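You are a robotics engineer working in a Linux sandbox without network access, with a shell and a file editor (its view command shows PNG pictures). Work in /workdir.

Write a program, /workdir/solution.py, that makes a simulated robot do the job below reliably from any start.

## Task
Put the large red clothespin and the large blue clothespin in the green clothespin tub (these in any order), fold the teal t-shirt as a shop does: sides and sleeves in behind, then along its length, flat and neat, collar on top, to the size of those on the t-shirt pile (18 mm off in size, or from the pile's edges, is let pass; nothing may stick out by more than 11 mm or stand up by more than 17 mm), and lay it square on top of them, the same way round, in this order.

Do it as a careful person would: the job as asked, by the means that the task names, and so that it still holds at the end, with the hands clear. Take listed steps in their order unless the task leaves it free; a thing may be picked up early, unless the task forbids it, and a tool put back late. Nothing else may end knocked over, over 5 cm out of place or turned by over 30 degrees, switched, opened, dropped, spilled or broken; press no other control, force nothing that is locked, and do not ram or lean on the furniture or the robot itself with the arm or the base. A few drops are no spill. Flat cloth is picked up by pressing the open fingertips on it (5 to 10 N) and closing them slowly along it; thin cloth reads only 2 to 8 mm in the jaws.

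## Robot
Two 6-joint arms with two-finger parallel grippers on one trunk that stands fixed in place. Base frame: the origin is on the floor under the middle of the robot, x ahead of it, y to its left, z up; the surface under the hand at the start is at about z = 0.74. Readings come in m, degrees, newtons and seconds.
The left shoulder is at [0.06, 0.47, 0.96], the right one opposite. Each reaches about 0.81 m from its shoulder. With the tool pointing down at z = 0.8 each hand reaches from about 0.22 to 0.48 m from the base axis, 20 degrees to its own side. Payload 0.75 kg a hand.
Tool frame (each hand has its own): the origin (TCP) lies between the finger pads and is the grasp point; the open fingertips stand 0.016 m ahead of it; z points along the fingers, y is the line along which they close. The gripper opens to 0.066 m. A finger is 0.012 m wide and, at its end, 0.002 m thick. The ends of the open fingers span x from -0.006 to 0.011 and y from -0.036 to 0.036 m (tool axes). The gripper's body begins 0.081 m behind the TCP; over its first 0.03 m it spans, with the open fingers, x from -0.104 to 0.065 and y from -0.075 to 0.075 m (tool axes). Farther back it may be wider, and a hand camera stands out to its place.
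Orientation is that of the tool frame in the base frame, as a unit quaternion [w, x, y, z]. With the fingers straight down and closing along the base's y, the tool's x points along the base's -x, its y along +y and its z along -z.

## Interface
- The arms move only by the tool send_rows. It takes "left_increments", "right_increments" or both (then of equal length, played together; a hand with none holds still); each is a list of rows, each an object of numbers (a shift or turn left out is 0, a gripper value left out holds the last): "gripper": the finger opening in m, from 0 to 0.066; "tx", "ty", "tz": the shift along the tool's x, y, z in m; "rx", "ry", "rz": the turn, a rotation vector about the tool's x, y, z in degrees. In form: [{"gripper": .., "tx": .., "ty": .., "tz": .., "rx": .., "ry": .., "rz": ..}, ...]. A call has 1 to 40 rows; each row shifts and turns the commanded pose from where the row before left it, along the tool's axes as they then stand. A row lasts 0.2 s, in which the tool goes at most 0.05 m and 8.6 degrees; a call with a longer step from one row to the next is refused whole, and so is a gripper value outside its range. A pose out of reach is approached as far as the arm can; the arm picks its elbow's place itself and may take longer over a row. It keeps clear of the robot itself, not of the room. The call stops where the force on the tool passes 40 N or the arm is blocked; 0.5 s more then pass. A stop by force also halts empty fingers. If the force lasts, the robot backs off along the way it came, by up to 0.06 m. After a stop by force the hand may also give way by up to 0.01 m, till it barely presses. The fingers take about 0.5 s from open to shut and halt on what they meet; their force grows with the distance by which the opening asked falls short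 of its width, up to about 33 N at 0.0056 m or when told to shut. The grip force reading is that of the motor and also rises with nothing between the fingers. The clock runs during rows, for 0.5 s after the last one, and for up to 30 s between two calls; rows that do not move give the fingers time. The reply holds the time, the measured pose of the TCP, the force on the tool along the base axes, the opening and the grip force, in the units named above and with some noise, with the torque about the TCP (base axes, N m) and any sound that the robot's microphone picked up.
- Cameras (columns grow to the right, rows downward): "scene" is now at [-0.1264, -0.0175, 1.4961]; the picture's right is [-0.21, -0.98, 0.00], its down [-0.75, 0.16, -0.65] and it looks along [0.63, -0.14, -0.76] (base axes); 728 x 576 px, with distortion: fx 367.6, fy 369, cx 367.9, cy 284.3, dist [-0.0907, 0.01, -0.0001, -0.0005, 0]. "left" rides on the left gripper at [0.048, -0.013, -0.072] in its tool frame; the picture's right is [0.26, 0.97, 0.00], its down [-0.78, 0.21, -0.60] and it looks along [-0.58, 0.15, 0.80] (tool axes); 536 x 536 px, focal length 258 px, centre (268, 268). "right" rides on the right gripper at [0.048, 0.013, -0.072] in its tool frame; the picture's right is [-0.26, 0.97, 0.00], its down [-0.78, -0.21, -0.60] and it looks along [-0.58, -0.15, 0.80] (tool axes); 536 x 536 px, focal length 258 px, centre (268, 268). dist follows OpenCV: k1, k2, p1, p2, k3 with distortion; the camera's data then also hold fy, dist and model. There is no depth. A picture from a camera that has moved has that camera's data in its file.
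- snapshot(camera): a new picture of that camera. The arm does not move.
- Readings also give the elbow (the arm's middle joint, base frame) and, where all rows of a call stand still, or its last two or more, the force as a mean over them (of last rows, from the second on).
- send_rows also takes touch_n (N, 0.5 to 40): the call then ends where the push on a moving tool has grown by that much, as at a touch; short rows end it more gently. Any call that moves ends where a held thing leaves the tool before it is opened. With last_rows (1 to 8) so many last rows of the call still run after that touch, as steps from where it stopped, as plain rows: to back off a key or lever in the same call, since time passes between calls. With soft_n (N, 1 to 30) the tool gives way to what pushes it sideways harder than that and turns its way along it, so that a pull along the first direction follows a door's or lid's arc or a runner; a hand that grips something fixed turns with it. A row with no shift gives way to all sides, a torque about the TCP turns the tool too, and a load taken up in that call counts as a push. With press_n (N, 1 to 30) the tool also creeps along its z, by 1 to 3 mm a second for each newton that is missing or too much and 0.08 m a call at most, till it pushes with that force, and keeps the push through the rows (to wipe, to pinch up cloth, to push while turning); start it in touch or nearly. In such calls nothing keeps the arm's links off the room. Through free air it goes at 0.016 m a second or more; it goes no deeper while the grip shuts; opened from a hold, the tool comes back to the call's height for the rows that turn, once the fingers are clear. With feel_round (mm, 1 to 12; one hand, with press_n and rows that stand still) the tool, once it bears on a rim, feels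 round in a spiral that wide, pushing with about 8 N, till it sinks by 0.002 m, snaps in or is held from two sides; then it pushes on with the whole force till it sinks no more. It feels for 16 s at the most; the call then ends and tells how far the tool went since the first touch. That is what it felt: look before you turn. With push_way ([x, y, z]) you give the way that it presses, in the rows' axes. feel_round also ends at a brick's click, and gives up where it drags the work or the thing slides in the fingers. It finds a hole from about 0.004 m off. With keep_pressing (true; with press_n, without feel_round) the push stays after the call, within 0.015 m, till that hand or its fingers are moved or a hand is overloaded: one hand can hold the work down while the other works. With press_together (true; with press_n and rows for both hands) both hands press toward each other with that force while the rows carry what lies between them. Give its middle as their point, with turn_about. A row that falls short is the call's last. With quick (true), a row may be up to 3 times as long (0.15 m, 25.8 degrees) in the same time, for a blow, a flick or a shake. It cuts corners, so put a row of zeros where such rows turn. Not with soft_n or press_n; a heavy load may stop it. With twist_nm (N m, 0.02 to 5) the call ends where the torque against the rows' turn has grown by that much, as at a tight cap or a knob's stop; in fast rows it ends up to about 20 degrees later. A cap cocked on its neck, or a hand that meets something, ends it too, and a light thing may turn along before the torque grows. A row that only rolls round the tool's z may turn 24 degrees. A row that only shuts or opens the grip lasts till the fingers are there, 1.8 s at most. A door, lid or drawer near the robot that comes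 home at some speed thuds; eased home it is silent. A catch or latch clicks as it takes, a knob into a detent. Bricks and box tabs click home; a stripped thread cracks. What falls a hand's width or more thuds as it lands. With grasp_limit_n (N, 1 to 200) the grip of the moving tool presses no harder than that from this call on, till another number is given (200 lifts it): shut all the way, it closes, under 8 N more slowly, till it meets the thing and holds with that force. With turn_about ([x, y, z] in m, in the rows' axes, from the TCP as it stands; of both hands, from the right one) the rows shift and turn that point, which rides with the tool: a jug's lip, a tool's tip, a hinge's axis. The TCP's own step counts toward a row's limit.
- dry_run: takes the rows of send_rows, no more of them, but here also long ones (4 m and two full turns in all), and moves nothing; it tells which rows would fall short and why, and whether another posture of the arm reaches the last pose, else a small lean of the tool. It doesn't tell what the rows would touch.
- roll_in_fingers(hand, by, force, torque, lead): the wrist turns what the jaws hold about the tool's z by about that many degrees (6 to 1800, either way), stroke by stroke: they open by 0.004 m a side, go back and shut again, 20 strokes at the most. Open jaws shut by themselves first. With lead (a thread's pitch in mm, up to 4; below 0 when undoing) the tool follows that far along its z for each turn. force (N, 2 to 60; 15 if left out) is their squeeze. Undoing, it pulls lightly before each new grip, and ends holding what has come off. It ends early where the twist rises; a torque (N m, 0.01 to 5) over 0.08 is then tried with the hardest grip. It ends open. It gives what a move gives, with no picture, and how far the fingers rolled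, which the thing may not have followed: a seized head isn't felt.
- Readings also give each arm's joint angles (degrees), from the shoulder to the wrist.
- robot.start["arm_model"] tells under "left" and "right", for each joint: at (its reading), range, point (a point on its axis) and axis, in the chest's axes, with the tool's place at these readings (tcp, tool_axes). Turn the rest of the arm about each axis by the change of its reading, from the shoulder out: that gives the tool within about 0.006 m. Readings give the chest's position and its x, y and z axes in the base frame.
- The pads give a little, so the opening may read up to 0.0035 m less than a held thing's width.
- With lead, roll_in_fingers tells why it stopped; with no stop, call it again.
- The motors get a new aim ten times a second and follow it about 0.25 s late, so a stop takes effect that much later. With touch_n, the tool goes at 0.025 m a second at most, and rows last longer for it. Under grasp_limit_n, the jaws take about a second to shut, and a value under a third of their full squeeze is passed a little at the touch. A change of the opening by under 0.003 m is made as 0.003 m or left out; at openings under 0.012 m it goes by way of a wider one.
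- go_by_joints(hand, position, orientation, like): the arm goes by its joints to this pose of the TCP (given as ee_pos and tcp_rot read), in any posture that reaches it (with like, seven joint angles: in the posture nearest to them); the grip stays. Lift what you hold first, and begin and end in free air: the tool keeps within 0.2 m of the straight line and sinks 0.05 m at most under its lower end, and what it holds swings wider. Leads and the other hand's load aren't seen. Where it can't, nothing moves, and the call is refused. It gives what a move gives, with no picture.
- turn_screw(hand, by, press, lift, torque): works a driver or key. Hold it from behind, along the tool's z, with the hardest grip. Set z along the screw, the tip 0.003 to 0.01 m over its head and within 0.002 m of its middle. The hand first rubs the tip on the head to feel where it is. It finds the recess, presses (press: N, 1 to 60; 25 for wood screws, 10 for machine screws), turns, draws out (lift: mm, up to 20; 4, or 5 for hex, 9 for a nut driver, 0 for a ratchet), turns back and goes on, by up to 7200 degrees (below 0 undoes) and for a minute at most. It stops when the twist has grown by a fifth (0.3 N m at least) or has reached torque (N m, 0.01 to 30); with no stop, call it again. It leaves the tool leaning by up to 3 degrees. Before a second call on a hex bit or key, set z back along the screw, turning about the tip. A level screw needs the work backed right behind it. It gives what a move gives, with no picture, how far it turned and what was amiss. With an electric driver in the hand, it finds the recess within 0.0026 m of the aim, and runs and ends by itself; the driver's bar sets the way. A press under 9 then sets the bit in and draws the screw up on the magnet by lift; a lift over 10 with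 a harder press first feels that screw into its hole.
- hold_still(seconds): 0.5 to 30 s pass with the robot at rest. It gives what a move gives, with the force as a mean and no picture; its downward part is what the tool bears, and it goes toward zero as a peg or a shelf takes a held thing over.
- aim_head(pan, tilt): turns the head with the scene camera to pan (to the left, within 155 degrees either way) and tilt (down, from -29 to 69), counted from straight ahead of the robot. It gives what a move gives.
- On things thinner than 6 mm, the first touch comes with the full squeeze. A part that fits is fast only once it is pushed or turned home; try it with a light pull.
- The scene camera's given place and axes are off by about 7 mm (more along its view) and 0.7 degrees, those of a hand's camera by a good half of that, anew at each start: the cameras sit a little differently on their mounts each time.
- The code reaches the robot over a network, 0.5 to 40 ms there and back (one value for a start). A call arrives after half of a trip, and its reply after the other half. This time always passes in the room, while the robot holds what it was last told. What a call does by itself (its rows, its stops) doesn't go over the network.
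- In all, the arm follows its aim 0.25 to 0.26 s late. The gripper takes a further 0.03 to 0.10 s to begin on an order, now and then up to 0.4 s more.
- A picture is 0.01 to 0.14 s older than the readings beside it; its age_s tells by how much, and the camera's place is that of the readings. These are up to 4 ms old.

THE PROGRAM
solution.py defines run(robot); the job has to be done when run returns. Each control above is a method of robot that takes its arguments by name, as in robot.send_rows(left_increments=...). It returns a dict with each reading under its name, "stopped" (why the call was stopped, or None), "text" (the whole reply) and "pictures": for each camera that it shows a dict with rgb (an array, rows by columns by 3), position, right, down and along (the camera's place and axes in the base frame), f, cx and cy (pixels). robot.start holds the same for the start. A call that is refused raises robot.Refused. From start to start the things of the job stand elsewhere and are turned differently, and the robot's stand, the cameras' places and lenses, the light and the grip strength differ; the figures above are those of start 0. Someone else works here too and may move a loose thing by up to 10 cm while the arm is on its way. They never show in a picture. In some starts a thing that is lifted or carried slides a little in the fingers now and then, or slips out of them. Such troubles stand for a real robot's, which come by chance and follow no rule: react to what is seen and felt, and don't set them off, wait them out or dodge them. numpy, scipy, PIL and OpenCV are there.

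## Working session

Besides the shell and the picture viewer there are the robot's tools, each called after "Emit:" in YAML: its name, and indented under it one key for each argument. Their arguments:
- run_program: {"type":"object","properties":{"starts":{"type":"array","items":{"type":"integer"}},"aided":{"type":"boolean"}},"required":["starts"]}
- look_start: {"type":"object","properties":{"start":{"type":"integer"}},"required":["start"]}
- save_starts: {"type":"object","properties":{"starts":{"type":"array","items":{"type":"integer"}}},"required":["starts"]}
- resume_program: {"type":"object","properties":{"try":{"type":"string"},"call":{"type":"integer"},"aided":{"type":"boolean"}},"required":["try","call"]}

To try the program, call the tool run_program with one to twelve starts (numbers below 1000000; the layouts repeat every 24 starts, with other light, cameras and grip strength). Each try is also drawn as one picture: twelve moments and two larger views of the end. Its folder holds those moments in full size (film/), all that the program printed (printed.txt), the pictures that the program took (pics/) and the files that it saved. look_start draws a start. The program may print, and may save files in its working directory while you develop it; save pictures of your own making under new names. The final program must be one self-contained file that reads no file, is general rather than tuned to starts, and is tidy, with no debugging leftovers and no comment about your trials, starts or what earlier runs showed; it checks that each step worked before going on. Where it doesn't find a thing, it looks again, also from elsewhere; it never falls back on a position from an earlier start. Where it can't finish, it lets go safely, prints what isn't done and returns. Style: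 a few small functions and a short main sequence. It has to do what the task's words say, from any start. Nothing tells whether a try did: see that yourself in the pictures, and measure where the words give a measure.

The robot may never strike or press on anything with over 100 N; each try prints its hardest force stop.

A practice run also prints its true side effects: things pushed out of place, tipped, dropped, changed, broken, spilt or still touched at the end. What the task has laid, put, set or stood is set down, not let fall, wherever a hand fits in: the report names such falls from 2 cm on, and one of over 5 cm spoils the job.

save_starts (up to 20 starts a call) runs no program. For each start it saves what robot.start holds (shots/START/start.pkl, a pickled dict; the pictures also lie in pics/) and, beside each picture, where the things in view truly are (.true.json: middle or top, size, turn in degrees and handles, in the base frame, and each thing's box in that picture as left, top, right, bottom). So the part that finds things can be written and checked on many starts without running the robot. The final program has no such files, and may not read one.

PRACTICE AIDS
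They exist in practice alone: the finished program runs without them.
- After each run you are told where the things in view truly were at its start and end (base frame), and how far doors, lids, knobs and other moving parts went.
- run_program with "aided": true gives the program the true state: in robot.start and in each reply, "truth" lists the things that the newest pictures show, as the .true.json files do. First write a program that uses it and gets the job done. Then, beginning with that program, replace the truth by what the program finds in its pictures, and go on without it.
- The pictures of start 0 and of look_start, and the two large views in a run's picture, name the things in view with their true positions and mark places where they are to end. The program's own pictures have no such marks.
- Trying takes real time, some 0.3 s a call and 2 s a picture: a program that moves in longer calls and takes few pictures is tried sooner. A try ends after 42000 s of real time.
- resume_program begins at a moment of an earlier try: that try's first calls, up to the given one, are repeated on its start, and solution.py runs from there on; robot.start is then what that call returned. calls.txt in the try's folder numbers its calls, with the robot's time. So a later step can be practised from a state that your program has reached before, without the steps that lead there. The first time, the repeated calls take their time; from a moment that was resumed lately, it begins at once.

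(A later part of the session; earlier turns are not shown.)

Emit:
run_program:
  starts: [0,1,3,4,5,6,7,10,15,16,17,23]
  aided: true

```text
start 0: the program ran to its end; ended at 253 s after 117 calls; force stops 0; side effects: none; picture: runs/023_start0/film.png
truly, at the start (base frame, m): large red clothespin middle [0.292, 0.067, 0.748], turned 167.0 degrees; peg tub top [0.553, 0.215, 0.744], turned -64.0 degrees; large blue clothespin middle [0.448, 0.064, 0.748], turned -96.0 degrees; teal t-shirt middle [0.483, -0.173, 0.768], its own corners (two of the hem, then the upper outer ends) [[0.485, -0.216, 0.743], [0.425, -0.2, 0.741], [0.506, -0.033, 0.741], [0.524, -0.251, 0.745]], the middle of its top edge [0.539, -0.223, 0.742], 22% lying open
truly, at the end (base frame, m): large red clothespin middle [0.53, 0.213, 0.752], turned 115.0 degrees; peg tub top [0.545, 0.217, 0.744], turned -68.0 degrees; large blue clothespin middle [0.555, 0.224, 0.752], turned -73.0 degrees; teal t-shirt middle [0.45, -0.508, 0.798], its own corners (two of the hem, then the upper outer ends) [[0.554, -0.485, 0.79], [0.542, -0.57, 0.787], [0.485, -0.511, 0.786], [0.501, -0.546, 0.804]], the middle of its top edge [0.567, -0.488, 0.785], 26% lying open; folded orange t-shirt middle [0.481, -0.506, 0.771], turned -93.0 degrees; folded yellow t-shirt middle [0.489, -0.508, 0.75], turned -93.0 degrees; red shop towel middle [0.623, 0.676, 0.758], its own corners [[0.579, 0.685, 0.741], [0.543, 0.618, 0.755], [0.661, 0.527, 0.742], [0.641, 0.803, 0.741]], 33% lying open; green clothespin tub middle [0.545, 0.217, 0.76], turned -68.0 degrees

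start 1: the program ran to its end; ended at 423 s after 247 calls; force stops 2, the hardest at 47 N; side effects: none; picture: runs/023_start1/film.png
truly, at the start (base frame, m): large red clothespin middle [0.439, 0.055, 0.748], turned -58.0 degrees; peg tub top [0.531, 0.215, 0.744], turned -55.0 degrees; large blue clothespin middle [0.288, 0.086, 0.748], turned -112.0 degrees; teal t-shirt middle [0.479, -0.22, 0.768], its own corners (two of the hem, then the upper outer ends) [[0.495, -0.26, 0.743], [0.433, -0.265, 0.741], [0.455, -0.08, 0.741], [0.543, -0.28, 0.745]], the middle of its top edge [0.549, -0.249, 0.742], 22% lying open; green clothespin tub middle [0.531, 0.215, 0.76], turned -55.0 degrees
truly, at the end (base frame, m): large red clothespin middle [0.645, 0.422, 0.752], turned -55.0 degrees; peg tub top [0.654, 0.433, 0.744], turned -57.0 degrees; large blue clothespin middle [0.67, 0.437, 0.752], turned -64.0 degrees; teal t-shirt middle [0.397, -0.029, 0.746], its own corners (two of the hem, then the upper outer ends) [[0.598, 0.073, 0.743], [0.319, 0.259, 0.751], [0.511, 0.038, 0.741], [0.467, -0.291, 0.745]], the middle of its top edge [0.385, -0.204, 0.742], 61% lying open; folded orange t-shirt middle [0.503, -0.539, 0.771], turned -59.0 degrees; folded yellow t-shirt middle [0.509, -0.53, 0.75], turned -61.0 degrees; green clothespin tub middle [0.654, 0.433, 0.76], turned -57.0 degrees; red shop towel middle [0.623, 0.677, 0.758], its own corners [[0.579, 0.685, 0.741], [0.543, 0.618, 0.755], [0.661, 0.528, 0.742], [0.64, 0.804, 0.741]], 33% lying open
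Not done: fold the t-shirt onto the pile; put the pile back; put the tub back (the t-shirt does not come to lie flat)

start 3: the program ran to its end; ended at 411 s after 192 calls; force stops 0; side effects: none; picture: runs/023_start3/film.png
truly, at the start (base frame, m): large red clothespin middle [0.242, 0.277, 0.748], turned 79.0 degrees; peg tub top [0.46, 0.087, 0.744], turned -106.0 degrees; large blue clothespin middle [0.314, 0.074, 0.748], turned -57.0 degrees; teal t-shirt middle [0.303, -0.173, 0.768], its own corners (two of the hem, then the upper outer ends) [[0.307, -0.215, 0.743], [0.246, -0.203, 0.741], [0.317, -0.031, 0.741], [0.348, -0.248, 0.745]], the middle of its top edge [0.362, -0.219, 0.742], 22% lying open; green clothespin tub middle [0.46, 0.087, 0.76], turned -106.0 degrees
truly, at the end (base frame, m): large red clothespin middle [0.454, 0.104, 0.752], turned 84.0 degrees; peg tub top [0.461, 0.092, 0.744], turned -107.0 degrees; large blue clothespin middle [0.472, 0.085, 0.752], turned -105.0 degrees; teal t-shirt middle [0.436, -0.483, 0.801], its own corners (two of the hem, then the upper outer ends) [[0.514, -0.497, 0.804], [0.496, -0.431, 0.793], [0.518, -0.494, 0.813], [0.488, -0.479, 0.787]], the middle of its top edge [0.546, -0.497, 0.783], 26% lying open; folded orange t-shirt middle [0.442, -0.478, 0.771], turned -77.0 degrees; folded yellow t-shirt middle [0.452, -0.471, 0.75], turned -78.0 degrees; red shop towel middle [0.523, 0.676, 0.758], its own corners [[0.479, 0.685, 0.741], [0.443, 0.618, 0.755], [0.561, 0.527, 0.742], [0.541, 0.803, 0.741]], 33% lying open

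start 4: the program ran to its end; ended at 274 s after 124 calls; force stops 0; side effects: none; picture: runs/023_start4/film.png
truly, at the start (base frame, m): large red clothespin middle [0.302, 0.197, 0.748], turned -70.0 degrees; peg tub top [0.554, 0.218, 0.744], turned -124.0 degrees; large blue clothespin middle [0.381, 0.116, 0.748], turned -107.0 degrees; teal t-shirt middle [0.47, -0.106, 0.768], its own corners (two of the hem, then the upper outer ends) [[0.484, -0.146, 0.743], [0.422, -0.149, 0.741], [0.45, 0.035, 0.741], [0.532, -0.168, 0.745]], the middle of its top edge [0.538, -0.137, 0.742], 22% lying open; green clothespin tub middle [0.554, 0.218, 0.76], turned -124.0 degrees
truly, at the end (base frame, m): large red clothespin middle [0.57, 0.2, 0.752], turned 53.0 degrees; peg tub top [0.553, 0.204, 0.744], turned -131.0 degrees; large blue clothespin middle [0.548, 0.216, 0.752], turned 61.0 degrees; teal t-shirt middle [0.414, -0.454, 0.799], its own corners (two of the hem, then the upper outer ends) [[0.51, -0.444, 0.795], [0.521, -0.491, 0.797], [0.471, -0.418, 0.805], [0.45, -0.509, 0.809]], the middle of its top edge [0.522, -0.461, 0.795], 23% lying open; folded orange t-shirt middle [0.439, -0.465, 0.771], turned -86.0 degrees; folded yellow t-shirt middle [0.452, -0.463, 0.75], turned -87.0 degrees; green clothespin tub middle [0.553, 0.204, 0.76], turned -131.0 degrees; red shop towel middle [0.623, 0.726, 0.758], its own corners [[0.579, 0.735, 0.741], [0.543, 0.668, 0.755], [0.661, 0.577, 0.742], [0.641, 0.853, 0.741]], 33% lying open

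start 5: the program ran to its end; ended at 322 s after 148 calls; force stops 0; side effects: none; picture: runs/023_start5/film.png
truly, at the start (base frame, m): large red clothespin middle [0.282, 0.29, 0.748], turned 41.0 degrees; peg tub top [0.544, 0.256, 0.744], turned -117.0 degrees; large blue clothespin middle [0.383, 0.234, 0.748], turned 91.0 degrees; teal t-shirt middle [0.474, -0.177, 0.768], its own corners (two of the hem, then the upper outer ends) [[0.494, -0.216, 0.743], [0.433, -0.227, 0.741], [0.435, -0.04, 0.741], [0.544, -0.231, 0.745]], the middle of its top edge [0.546, -0.199, 0.742], 22% lying open; green clothespin tub middle [0.544, 0.256, 0.76], turned -117.0 degrees
truly, at the end (base frame, m): large red clothespin middle [0.582, 0.242, 0.752], turned 74.0 degrees; peg tub top [0.566, 0.252, 0.744], turned -106.0 degrees; large blue clothespin middle [0.569, 0.261, 0.752], turned -105.0 degrees; teal t-shirt middle [0.466, -0.462, 0.797], its own corners (two of the hem, then the upper outer ends) [[0.589, -0.411, 0.792], [0.525, -0.54, 0.789], [0.524, -0.456, 0.795], [0.502, -0.513, 0.816]], the middle of its top edge [0.577, -0.45, 0.783], 27% lying open; folded orange t-shirt middle [0.483, -0.458, 0.771], turned -83.0 degrees; folded yellow t-shirt middle [0.496, -0.452, 0.75], turned -83.0 degrees; green clothespin tub middle [0.566, 0.252, 0.76], turned -106.0 degrees; red shop towel middle [0.623, 0.726, 0.758], its own corners [[0.579, 0.735, 0.741], [0.543, 0.668, 0.755], [0.661, 0.577, 0.742], [0.641, 0.853, 0.741]], 33% lying open

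start 6: the program ran to its end; ended at 406 s after 209 calls; force stops 2, the hardest at 49 N; side effects: tee pile was pushed out of place; picture: runs/023_start6/film.png
truly, at the start (base frame, m): large red clothespin middle [0.328, 0.131, 0.748], turned -88.0 degrees; peg tub top [0.586, 0.096, 0.744], turned -123.0 degrees; large blue clothespin middle [0.397, 0.208, 0.748], turned 88.0 degrees; teal t-shirt middle [0.536, -0.2, 0.768], its own corners (two of the hem, then the upper outer ends) [[0.551, -0.24, 0.743], [0.489, -0.244, 0.741], [0.513, -0.059, 0.741], [0.599, -0.261, 0.745]], the middle of its top edge [0.605, -0.229, 0.742], 22% lying open; green clothespin tub middle [0.586, 0.096, 0.76], turned -123.0 degrees
truly, at the end (base frame, m): large blue clothespin middle [0.686, 0.42, 0.752], turned 57.0 degrees; teal t-shirt middle [0.387, -0.29, 0.798], its own corners (two of the hem, then the upper outer ends) [[0.458, -0.24, 0.79], [0.498, -0.272, 0.791], [0.452, -0.27, 0.793], [0.441, -0.334, 0.804]], the middle of its top edge [0.503, -0.276, 0.801], 24% lying open; folded orange t-shirt middle [0.419, -0.27, 0.771], turned -76.0 degrees; folded yellow t-shirt middle [0.429, -0.266, 0.75], turned -76.0 degrees
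Not done: put the pile back; put the tub back (stopped in row 10 (right hand): the force on the tool passed its limit at 49 N (the readings are from after the stop); the commanded pose is now the measured one)

start 7: the program ran to its end; ended at 177 s after 97 calls; force stops 0; side effects: none; picture: runs/023_start7/film.png
truly, at the start (base frame, m): large red clothespin middle [0.332, 0.145, 0.748], turned -72.0 degrees; peg tub top [0.534, 0.153, 0.744], turned -73.0 degrees; large blue clothespin middle [0.422, 0.123, 0.748], turned -74.0 degrees; teal t-shirt middle [0.521, -0.183, 0.768], its own corners (two of the hem, then the upper outer ends) [[0.517, -0.226, 0.743], [0.46, -0.202, 0.741], [0.564, -0.047, 0.741], [0.551, -0.266, 0.745]], the middle of its top edge [0.57, -0.241, 0.742], 22% lying open; green clothespin tub middle [0.534, 0.153, 0.76], turned -73.0 degrees
truly, at the end (base frame, m): large red clothespin middle [0.646, 0.431, 0.752], turned -74.0 degrees; peg tub top [0.657, 0.434, 0.744], turned -75.0 degrees; large blue clothespin middle [0.674, 0.438, 0.752], turned -71.0 degrees; teal t-shirt middle [0.385, 0.114, 0.744], its own corners (two of the hem, then the upper outer ends) [[0.41, 0.376, 0.742], [0.247, 0.317, 0.66], [0.389, 0.075, 0.744], [0.366, -0.017, 0.746]], the middle of its top edge [0.446, -0.102, 0.742], 58% lying open; folded orange t-shirt middle [0.572, -0.578, 0.771], turned -74.0 degrees; folded yellow t-shirt middle [0.582, -0.565, 0.75], turned -77.0 degrees; green clothespin tub middle [0.657, 0.434, 0.76], turned -75.0 degrees
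Not done: fold the t-shirt onto the pile; put the pile back; put the tub back (the sides are not folded in)

start 10: the program ran to its end; ended at 348 s after 163 calls; force stops 0; side effects: large blue clothespin was let fall 2 cm into its place; picture: runs/023_start10/film.png
truly, at the start (base frame, m): large red clothespin middle [0.302, 0.21, 0.748], turned 15.0 degrees; peg tub top [0.465, 0.265, 0.744], turned -108.0 degrees; large blue clothespin middle [0.263, 0.338, 0.748], turned -114.0 degrees; teal t-shirt middle [0.438, 0.036, 0.768], its own corners (two of the hem, then the upper outer ends) [[0.453, -0.004, 0.743], [0.392, -0.008, 0.741], [0.415, 0.177, 0.741], [0.502, -0.025, 0.745]], the middle of its top edge [0.507, 0.007, 0.742], 22% lying open; green clothespin tub middle [0.465, 0.265, 0.76], turned -108.0 degrees
truly, at the end (base frame, m): large red clothespin middle [0.449, 0.265, 0.752], turned -115.0 degrees; peg tub top [0.464, 0.252, 0.744], turned -120.0 degrees; large blue clothespin middle [0.484, 0.249, 0.752], turned -126.0 degrees; teal t-shirt middle [0.372, -0.434, 0.796], its own corners (two of the hem, then the upper outer ends) [[0.468, -0.48, 0.792], [0.398, -0.326, 0.786], [0.447, -0.422, 0.795], [0.471, -0.492, 0.786]], the middle of its top edge [0.488, -0.375, 0.783], 30% lying open; green clothespin tub middle [0.464, 0.252, 0.76], turned -120.0 degrees; folded orange t-shirt middle [0.387, -0.425, 0.771], turned -71.0 degrees

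start 15: the program ran to its end; ended at 239 s after 111 calls; force stops 0; side effects: none; picture: runs/023_start15/film.png
truly, at the start (base frame, m): large red clothespin middle [0.319, 0.225, 0.748], turned 55.0 degrees; peg tub top [0.564, 0.336, 0.744], turned -108.0 degrees; large blue clothespin middle [0.446, 0.231, 0.748], turned -133.0 degrees; teal t-shirt middle [0.472, 0.031, 0.768], its own corners (two of the hem, then the upper outer ends) [[0.46, -0.011, 0.743], [0.408, 0.024, 0.741], [0.54, 0.156, 0.741], [0.485, -0.057, 0.745]], the middle of its top edge [0.509, -0.035, 0.742], 22% lying open; green clothespin tub middle [0.564, 0.336, 0.76], turned -108.0 degrees
truly, at the end (base frame, m): large red clothespin middle [0.602, 0.317, 0.752], turned -111.0 degrees; peg tub top [0.576, 0.331, 0.744], turned -113.0 degrees; large blue clothespin middle [0.573, 0.345, 0.752], turned -118.0 degrees; teal t-shirt middle [0.414, -0.454, 0.804], its own corners (two of the hem, then the upper outer ends) [[0.497, -0.434, 0.788], [0.514, -0.463, 0.79], [0.471, -0.432, 0.801], [0.475, -0.487, 0.83]], the middle of its top edge [0.503, -0.427, 0.796], 20% lying open; green clothespin tub middle [0.576, 0.331, 0.76], turned -113.0 degrees; folded orange t-shirt middle [0.435, -0.438, 0.771], turned -74.0 degrees; folded yellow t-shirt middle [0.443, -0.432, 0.75], turned -75.0 degrees

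start 16: the program ran to its end; ended at 238 s after 113 calls; force stops 0; side effects: none; picture: runs/023_start16/film.png
truly, at the start (base frame, m): large red clothespin middle [0.306, 0.103, 0.748], turned -55.0 degrees; peg tub top [0.532, 0.129, 0.744], turned -114.0 degrees; large blue clothespin middle [0.276, 0.222, 0.748], turned -95.0 degrees; teal t-shirt middle [0.512, -0.122, 0.768], its own corners (two of the hem, then the upper outer ends) [[0.531, -0.161, 0.743], [0.47, -0.171, 0.741], [0.474, 0.015, 0.741], [0.582, -0.176, 0.745]], the middle of its top edge [0.584, -0.144, 0.742], 22% lying open; green clothespin tub middle [0.532, 0.129, 0.76], turned -114.0 degrees
truly, at the end (base frame, m): large red clothespin middle [0.52, 0.142, 0.752], turned -107.0 degrees; peg tub top [0.534, 0.137, 0.744], turned -113.0 degrees; large blue clothespin middle [0.548, 0.127, 0.752], turned -115.0 degrees; teal t-shirt middle [0.383, -0.514, 0.795], its own corners (two of the hem, then the upper outer ends) [[0.499, -0.478, 0.787], [0.495, -0.541, 0.792], [0.391, -0.491, 0.798], [0.412, -0.57, 0.8]], the middle of its top edge [0.502, -0.54, 0.791], 27% lying open; folded orange t-shirt middle [0.397, -0.509, 0.771], turned -89.0 degrees; folded yellow t-shirt middle [0.406, -0.508, 0.75], turned -91.0 degrees; red shop towel middle [0.623, 0.726, 0.758], its own corners [[0.579, 0.735, 0.741], [0.543, 0.668, 0.755], [0.661, 0.577, 0.742], [0.641, 0.853, 0.741]], 33% lying open

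start 17: the program ran to its end; ended at 430 s after 200 calls; force stops 2, the hardest at 41 N; side effects: none; picture: runs/023_start17/film.png
truly, at the start (base frame, m): large red clothespin middle [0.462, 0.135, 0.748], turned -122.0 degrees; peg tub top [0.576, 0.312, 0.744], turned -96.0 degrees; large blue clothespin middle [0.405, 0.284, 0.748], turned -122.0 degrees; teal t-shirt middle [0.501, -0.026, 0.768], its own corners (two of the hem, then the upper outer ends) [[0.498, -0.07, 0.743], [0.44, -0.048, 0.741], [0.538, 0.111, 0.741], [0.533, -0.109, 0.745]], the middle of its top edge [0.551, -0.082, 0.742], 22% lying open; green clothespin tub middle [0.576, 0.312, 0.76], turned -96.0 degrees
truly, at the end (base frame, m): large red clothespin middle [0.565, 0.316, 0.752], turned -101.0 degrees; peg tub top [0.585, 0.311, 0.744], turned -101.0 degrees; large blue clothespin middle [0.595, 0.316, 0.752], turned 80.0 degrees; teal t-shirt middle [0.415, -0.519, 0.796], its own corners (two of the hem, then the upper outer ends) [[0.512, -0.53, 0.793], [0.478, -0.584, 0.802], [0.474, -0.598, 0.804], [0.485, -0.509, 0.795]], the middle of its top edge [0.555, -0.523, 0.795], 30% lying open; folded orange t-shirt middle [0.437, -0.51, 0.771], turned -97.0 degrees; green clothespin tub middle [0.585, 0.311, 0.76], turned -101.0 degrees; folded yellow t-shirt middle [0.445, -0.512, 0.75], turned -97.0 degrees

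start 23: the program ran to its end; ended at 140 s after 90 calls; force stops 0; side effects: none; picture: runs/023_start23/film.png
truly, at the start (base frame, m): large red clothespin middle [0.294, 0.342, 0.748], turned 132.0 degrees; peg tub top [0.463, 0.253, 0.744], turned -93.0 degrees; large blue clothespin middle [0.272, 0.241, 0.748], turned -86.0 degrees; teal t-shirt middle [0.488, -0.028, 0.768], its own corners (two of the hem, then the upper outer ends) [[0.483, -0.071, 0.743], [0.426, -0.045, 0.741], [0.535, 0.107, 0.741], [0.515, -0.112, 0.745]], the middle of its top edge [0.535, -0.087, 0.742], 22% lying open; green clothespin tub middle [0.463, 0.253, 0.76], turned -93.0 degrees
truly, at the end (base frame, m): large red clothespin middle [0.453, 0.254, 0.752], turned 89.0 degrees; peg tub top [0.466, 0.253, 0.744], turned -92.0 degrees; large blue clothespin middle [0.483, 0.252, 0.752], turned -93.0 degrees; teal t-shirt middle [0.488, -0.028, 0.768], its own corners (two of the hem, then the upper outer ends) [[0.483, -0.071, 0.743], [0.426, -0.045, 0.741], [0.535, 0.107, 0.741], [0.515, -0.112, 0.745]], the middle of its top edge [0.535, -0.087, 0.742], 22% lying open; folded orange t-shirt middle [0.492, -0.496, 0.771], turned -88.0 degrees; folded yellow t-shirt middle [0.5, -0.491, 0.75], turned -91.0 degrees; green clothespin tub middle [0.466, 0.253, 0.76], turned -92.0 degrees
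Not done: fold the t-shirt onto the pile; put the pile back; put the tub back (the tub is not where it was seen)
```

```bash
cd /workdir && for s in 0 1 3 4 5 6 7 10 15 16 17 23; do echo "== $s $(grep VARIANT runs/023_start$s/log.txt)"; grep -E '^(>> (spread|turn_over|lay_by|fold_sides|take_middle|lay_on|push_pile|carry_tub)|MISS)' runs/023_start$s/log.txt | awk '{ if ($1=="MISS") printf "[%s] ", substr($0,6,70); else printf "%s ", $2 } END {print ""}'; grep 'snap scene end0' runs/023_start$s/log.txt | cut -c1-400; tail -3 runs/023_start$s/log.txt | grep -o 'r=[0-9]*' | tail -1; done
```

```text
== 0 VARIANT 0.095 0.042 0.062
carry_tub spread lay_by_hem lay_by_side fold_sides push_pile push_pile push_pile take_middle lay_on_pile push_pile carry_tub 
#103 snap scene end0 own=[[0.474, -0.219, 0.79], [0.5, -0.3, 0.787], [0.423, -0.272, 0.786], [0.453, -0.297, 0.803]] neck=[0.488, -0.216, 0.786] open=0.26 top=0.827 [[0.268, -0.245, 0.796], [0.331, -0.402, 0.799], [0.535, -0.32, 0.794], [0.426, -0.137, 0.787]] [-0.004  0.002  0.   ]
r=
== 1 VARIANT 0.089 0.042 0.062
carry_tub spread spread lay_by_hem spread lay_by_hem spread [pinch the fingers caught no cloth] [spread the fingers caught no cloth] spread [pinch the fingers caught no cloth] [spread the fingers caught no cloth] spread lay_by_hem [pinch the fingers caught no cloth] [lay_by_hem the fingers caught no cloth] lay_by_hem [pinch the fingers caught no cloth] [lay_by_hem the fingers caught no cloth] lay_by_hem [pinch the fingers caught no cloth] [lay_by_hem the fingers caught no cloth] spread turn_over [pinch the fingers caught no cloth] [turn_over the fingers caught no cloth] turn_over [pinch the fingers caught no cloth] [turn_over the fingers caught no cloth] lay_by_hem [pinch stopped in row 2 (left hand): the force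 on the tool passed its l] [lay_by_hem stopped in row 2 (left hand): the force on the tool passed ] lay_by_hem [pinch the fingers caught no cloth] [lay_by_hem the fingers caught no cloth] 
r=
== 3 VARIANT 0.101 0.042 0.062
carry_tub spread spread lay_by_hem spread turn_over fold_sides push_pile take_middle lay_on_pile push_pile push_pile carry_tub [carry_tub the tub is not where it was seen] carry_tub [carry_tub the tub is not where it was seen] carry_tub 
#125 snap scene end0 own=[[0.435, -0.257, 0.805], [0.404, -0.195, 0.793], [0.438, -0.253, 0.814], [0.406, -0.243, 0.787]] neck=[0.466, -0.251, 0.784] open=0.26 top=0.828 [[0.232, -0.195, 0.805], [0.293, -0.376, 0.811], [0.504, -0.308, 0.799], [0.426, -0.124, 0.79]] [0.012 0.001 0.   ]
r=
== 4 VARIANT 0.095 0.032 0.062
carry_tub spread lay_by_hem lay_by_side fold_sides push_pile push_pile take_middle lay_on_pile push_pile push_pile push_pile carry_tub 
#104 snap scene end0 own=[[0.46, -0.223, 0.795], [0.487, -0.264, 0.798], [0.415, -0.211, 0.806], [0.424, -0.304, 0.809]] neck=[0.478, -0.235, 0.796] open=0.23 top=0.828 [[0.256, -0.208, 0.804], [0.293, -0.372, 0.797], [0.501, -0.319, 0.787], [0.454, -0.152, 0.801]] [-0.012 -0.009  0.   ]
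r=
== 5 VARIANT 0.089 0.032 0.062
carry_tub spread turn_over spread turn_over lay_by_hem lay_by_side fold_sides push_pile push_pile take_middle lay_on_pile push_pile push_pile push_pile carry_tub 
#128 snap scene end0 own=[[0.508, -0.189, 0.792], [0.479, -0.329, 0.789], [0.457, -0.249, 0.796], [0.449, -0.309, 0.816]] neck=[0.506, -0.23, 0.783] open=0.27 top=0.826 [[0.283, -0.196, 0.794], [0.317, -0.387, 0.793], [0.523, -0.359, 0.78], [0.476, -0.134, 0.802]] [-0.005 -0.009  0.   ]
r=
== 6 VARIANT 0.095 0.05 0.066
carry_tub [carry_tub the tub is not where it should be] carry_tub spread spread turn_over lay_by_hem [pinch stopped in row 7 (left hand): the force on the tool passed its l] [lay_by_hem stopped in row 7 (left hand): the force on the tool passed ] lay_by_hem lay_by_side lay_by_side turn_over turn_over lay_by_hem lay_by_side lay_by_side fold_sides push_pile push_pile take_middle lay_on_pile push_pile [push_pile stopped in row 10 (right hand): the force on the tool passed] 
#196 snap scene end0 own=[[0.449, -0.233, 0.79], [0.491, -0.261, 0.792], [0.445, -0.263, 0.793], [0.438, -0.326, 0.804]] neck=[0.497, -0.265, 0.802] open=0.24 top=0.83 [[0.253, -0.242, 0.804], [0.309, -0.388, 0.794], [0.517, -0.366, 0.781], [0.448, -0.175, 0.797]] [0.008 0.006 0.   ]
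r=
== 7 VARIANT 0.101 0.05 0.066
carry_tub spread spread turn_over lay_by_hem lay_by_side fold_sides [strip_of the sides are not folded in] 
r=
== 10 VARIANT 0.095 0.042 0.066
carry_tub spread turn_over spread turn_over [pinch the fingers caught no cloth] [turn_over the fingers caught no cloth] turn_over lay_by_side lay_by_side fold_sides push_pile take_middle lay_on_pile push_pile push_pile push_pile carry_tub 
#142 snap scene end0 own=[[0.45, -0.297, 0.792], [0.359, -0.155, 0.786], [0.422, -0.242, 0.796], [0.454, -0.306, 0.787]] neck=[0.455, -0.189, 0.783] open=0.3 top=0.832 [[0.233, -0.208, 0.807], [0.285, -0.373, 0.809], [0.495, -0.315, 0.781], [0.42, -0.112, 0.786]] [0.013 0.009 0.   ]
r=
== 15 VARIANT 0.089 0.05 0.066
carry_tub spread lay_by_hem lay_by_side fold_sides push_pile take_middle lay_on_pile push_pile carry_tub 
#97 snap scene end0 own=[[0.425, -0.249, 0.787], [0.446, -0.275, 0.79], [0.4, -0.251, 0.801], [0.411, -0.305, 0.83]] neck=[0.431, -0.242, 0.796] open=0.2 top=0.842 [[0.224, -0.257, 0.802], [0.305, -0.389, 0.805], [0.475, -0.271, 0.788], [0.389, -0.158, 0.799]] [-0.004  0.002  0.   ]
r=
== 16 VARIANT 0.095 0.042 0.062
carry_tub spread lay_by_hem lay_by_side fold_sides push_pile take_middle lay_on_pile push_pile push_pile carry_tub 
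#96 snap scene end0 own=[[0.45, -0.216, 0.787], [0.463, -0.279, 0.793], [0.349, -0.258, 0.797], [0.391, -0.328, 0.8]] neck=[0.469, -0.275, 0.791] open=0.27 top=0.818 [[0.234, -0.196, 0.797], [0.27, -0.398, 0.806], [0.474, -0.364, 0.776], [0.444, -0.168, 0.8]] [ 0.016 -0.005  0.   ]
r=
== 17 VARIANT 0.101 0.032 0.062
carry_tub spread turn_over spread turn_over spread turn_over [pinch stopped in row 2 (right hand): the force on the tool passed its ] [turn_over stopped in row 2 (right hand): the force on the tool passed ] turn_over [pinch stopped in row 2 (right hand): the force on the tool passed its ] [turn_over stopped in row 2 (right hand): the force on the tool passed ] turn_over lay_by_hem lay_by_side fold_sides push_pile push_pile take_middle lay_on_pile push_pile push_pile push_pile carry_tub 
#179 snap scene end0 own=[[0.479, -0.242, 0.794], [0.47, -0.306, 0.802], [0.472, -0.321, 0.804], [0.447, -0.234, 0.795]] neck=[0.513, -0.219, 0.798] open=0.31 top=0.825 [[0.266, -0.18, 0.798], [0.309, -0.392, 0.807], [0.504, -0.345, 0.787], [0.451, -0.129, 0.783]] [-0.    -0.011  0.   ]
r=
== 23 VARIANT 0.095 0.05 0.062
carry_tub [carry_tub the tub is not where it was seen] carry_tub [carry_tub the tub is not where it was seen] carry_tub [carry_tub the tub is not where it was seen] 
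r=
```

```bash
cd /workdir && COLS=3 python3 dev/view.py 023 0,3,4,5,6,10,15,16,17 end0 0.2 0.62 -0.48 -0.04 0.001 0.795; cat dev/view.py | head -50
```

```text
"""view.py run starts tags [x0 x1 y0 y1 res z]: top views of tagged pictures, one row a start"""
import sys, glob, os; sys.path.insert(0,'/workdir/dev')
from cam import *
def tagged(d,t):
    f=f'{d}/tag_{t}.npz'
    if not os.path.exists(f): return None
    return {k:(v if v.ndim else float(v)) for k,v in np.load(f).items()}
def panel(d,t,box):
    x0,x1,y0,y1,res,z=box; raw=t.startswith('@'); p=tagged(d,t.lstrip('@'))
    H,W=len(np.arange(x1,x0,-res)),len(np.arange(y1,y0,-res))
    if p is None: return np.zeros((H,W,3),np.uint8)
    if raw:
        im=p['rgb']
        if im.shape[1]>600: im=im[20:450,150:650]
        im=cv2.resize(im,(W,H),interpolation=cv2.INTER_AREA)
    else:
        im=ortho(p,z,x0,x1,y0,y1,res)
        for x in np.arange(-1,1.01,0.1):
            r=int(round((x1-x)/res)); c=int(round((y1-x)/res))
            if 0<=r<H: im[r,::6]=(255,0,255)
            if 0<=c<W: im[::6,c]=(255,0,255)
    im=im.copy(); cv2.putText(im,d.split('start')[-1]+' '+t,(3,13),0,0.45,(0,0,0),1,cv2.LINE_AA)
    return im[:,:,::-1]
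if __name__=='__main__':
    run=sys.argv[1]; starts=sys.argv[2].split(','); tags=sys.argv[3].split(',')
    box=[0.2,0.8,-0.33,0.33,0.0025,0.745]; cols=int(os.environ.get('COLS',0))
    for k,v in enumerate(sys.argv[4:]): box[k]=float(v)
    if starts==['all']: starts=sorted([d.split('start')[-1] for d in glob.glob(f'/workdir/runs/{run}_start*')],key=int)
    ims=[panel(f'/workdir/runs/{run}_start{s}',t,box) for s in starts for t in tags]
    cols=cols or len(tags)
    while len(ims)%cols: ims.append(np.zeros_like(ims[0]))
    cv2.imwrite('/tmp/m.png',np.vstack([np.hstack(ims[k:k+cols]) for k in range(0,len(ims),cols)]))
```

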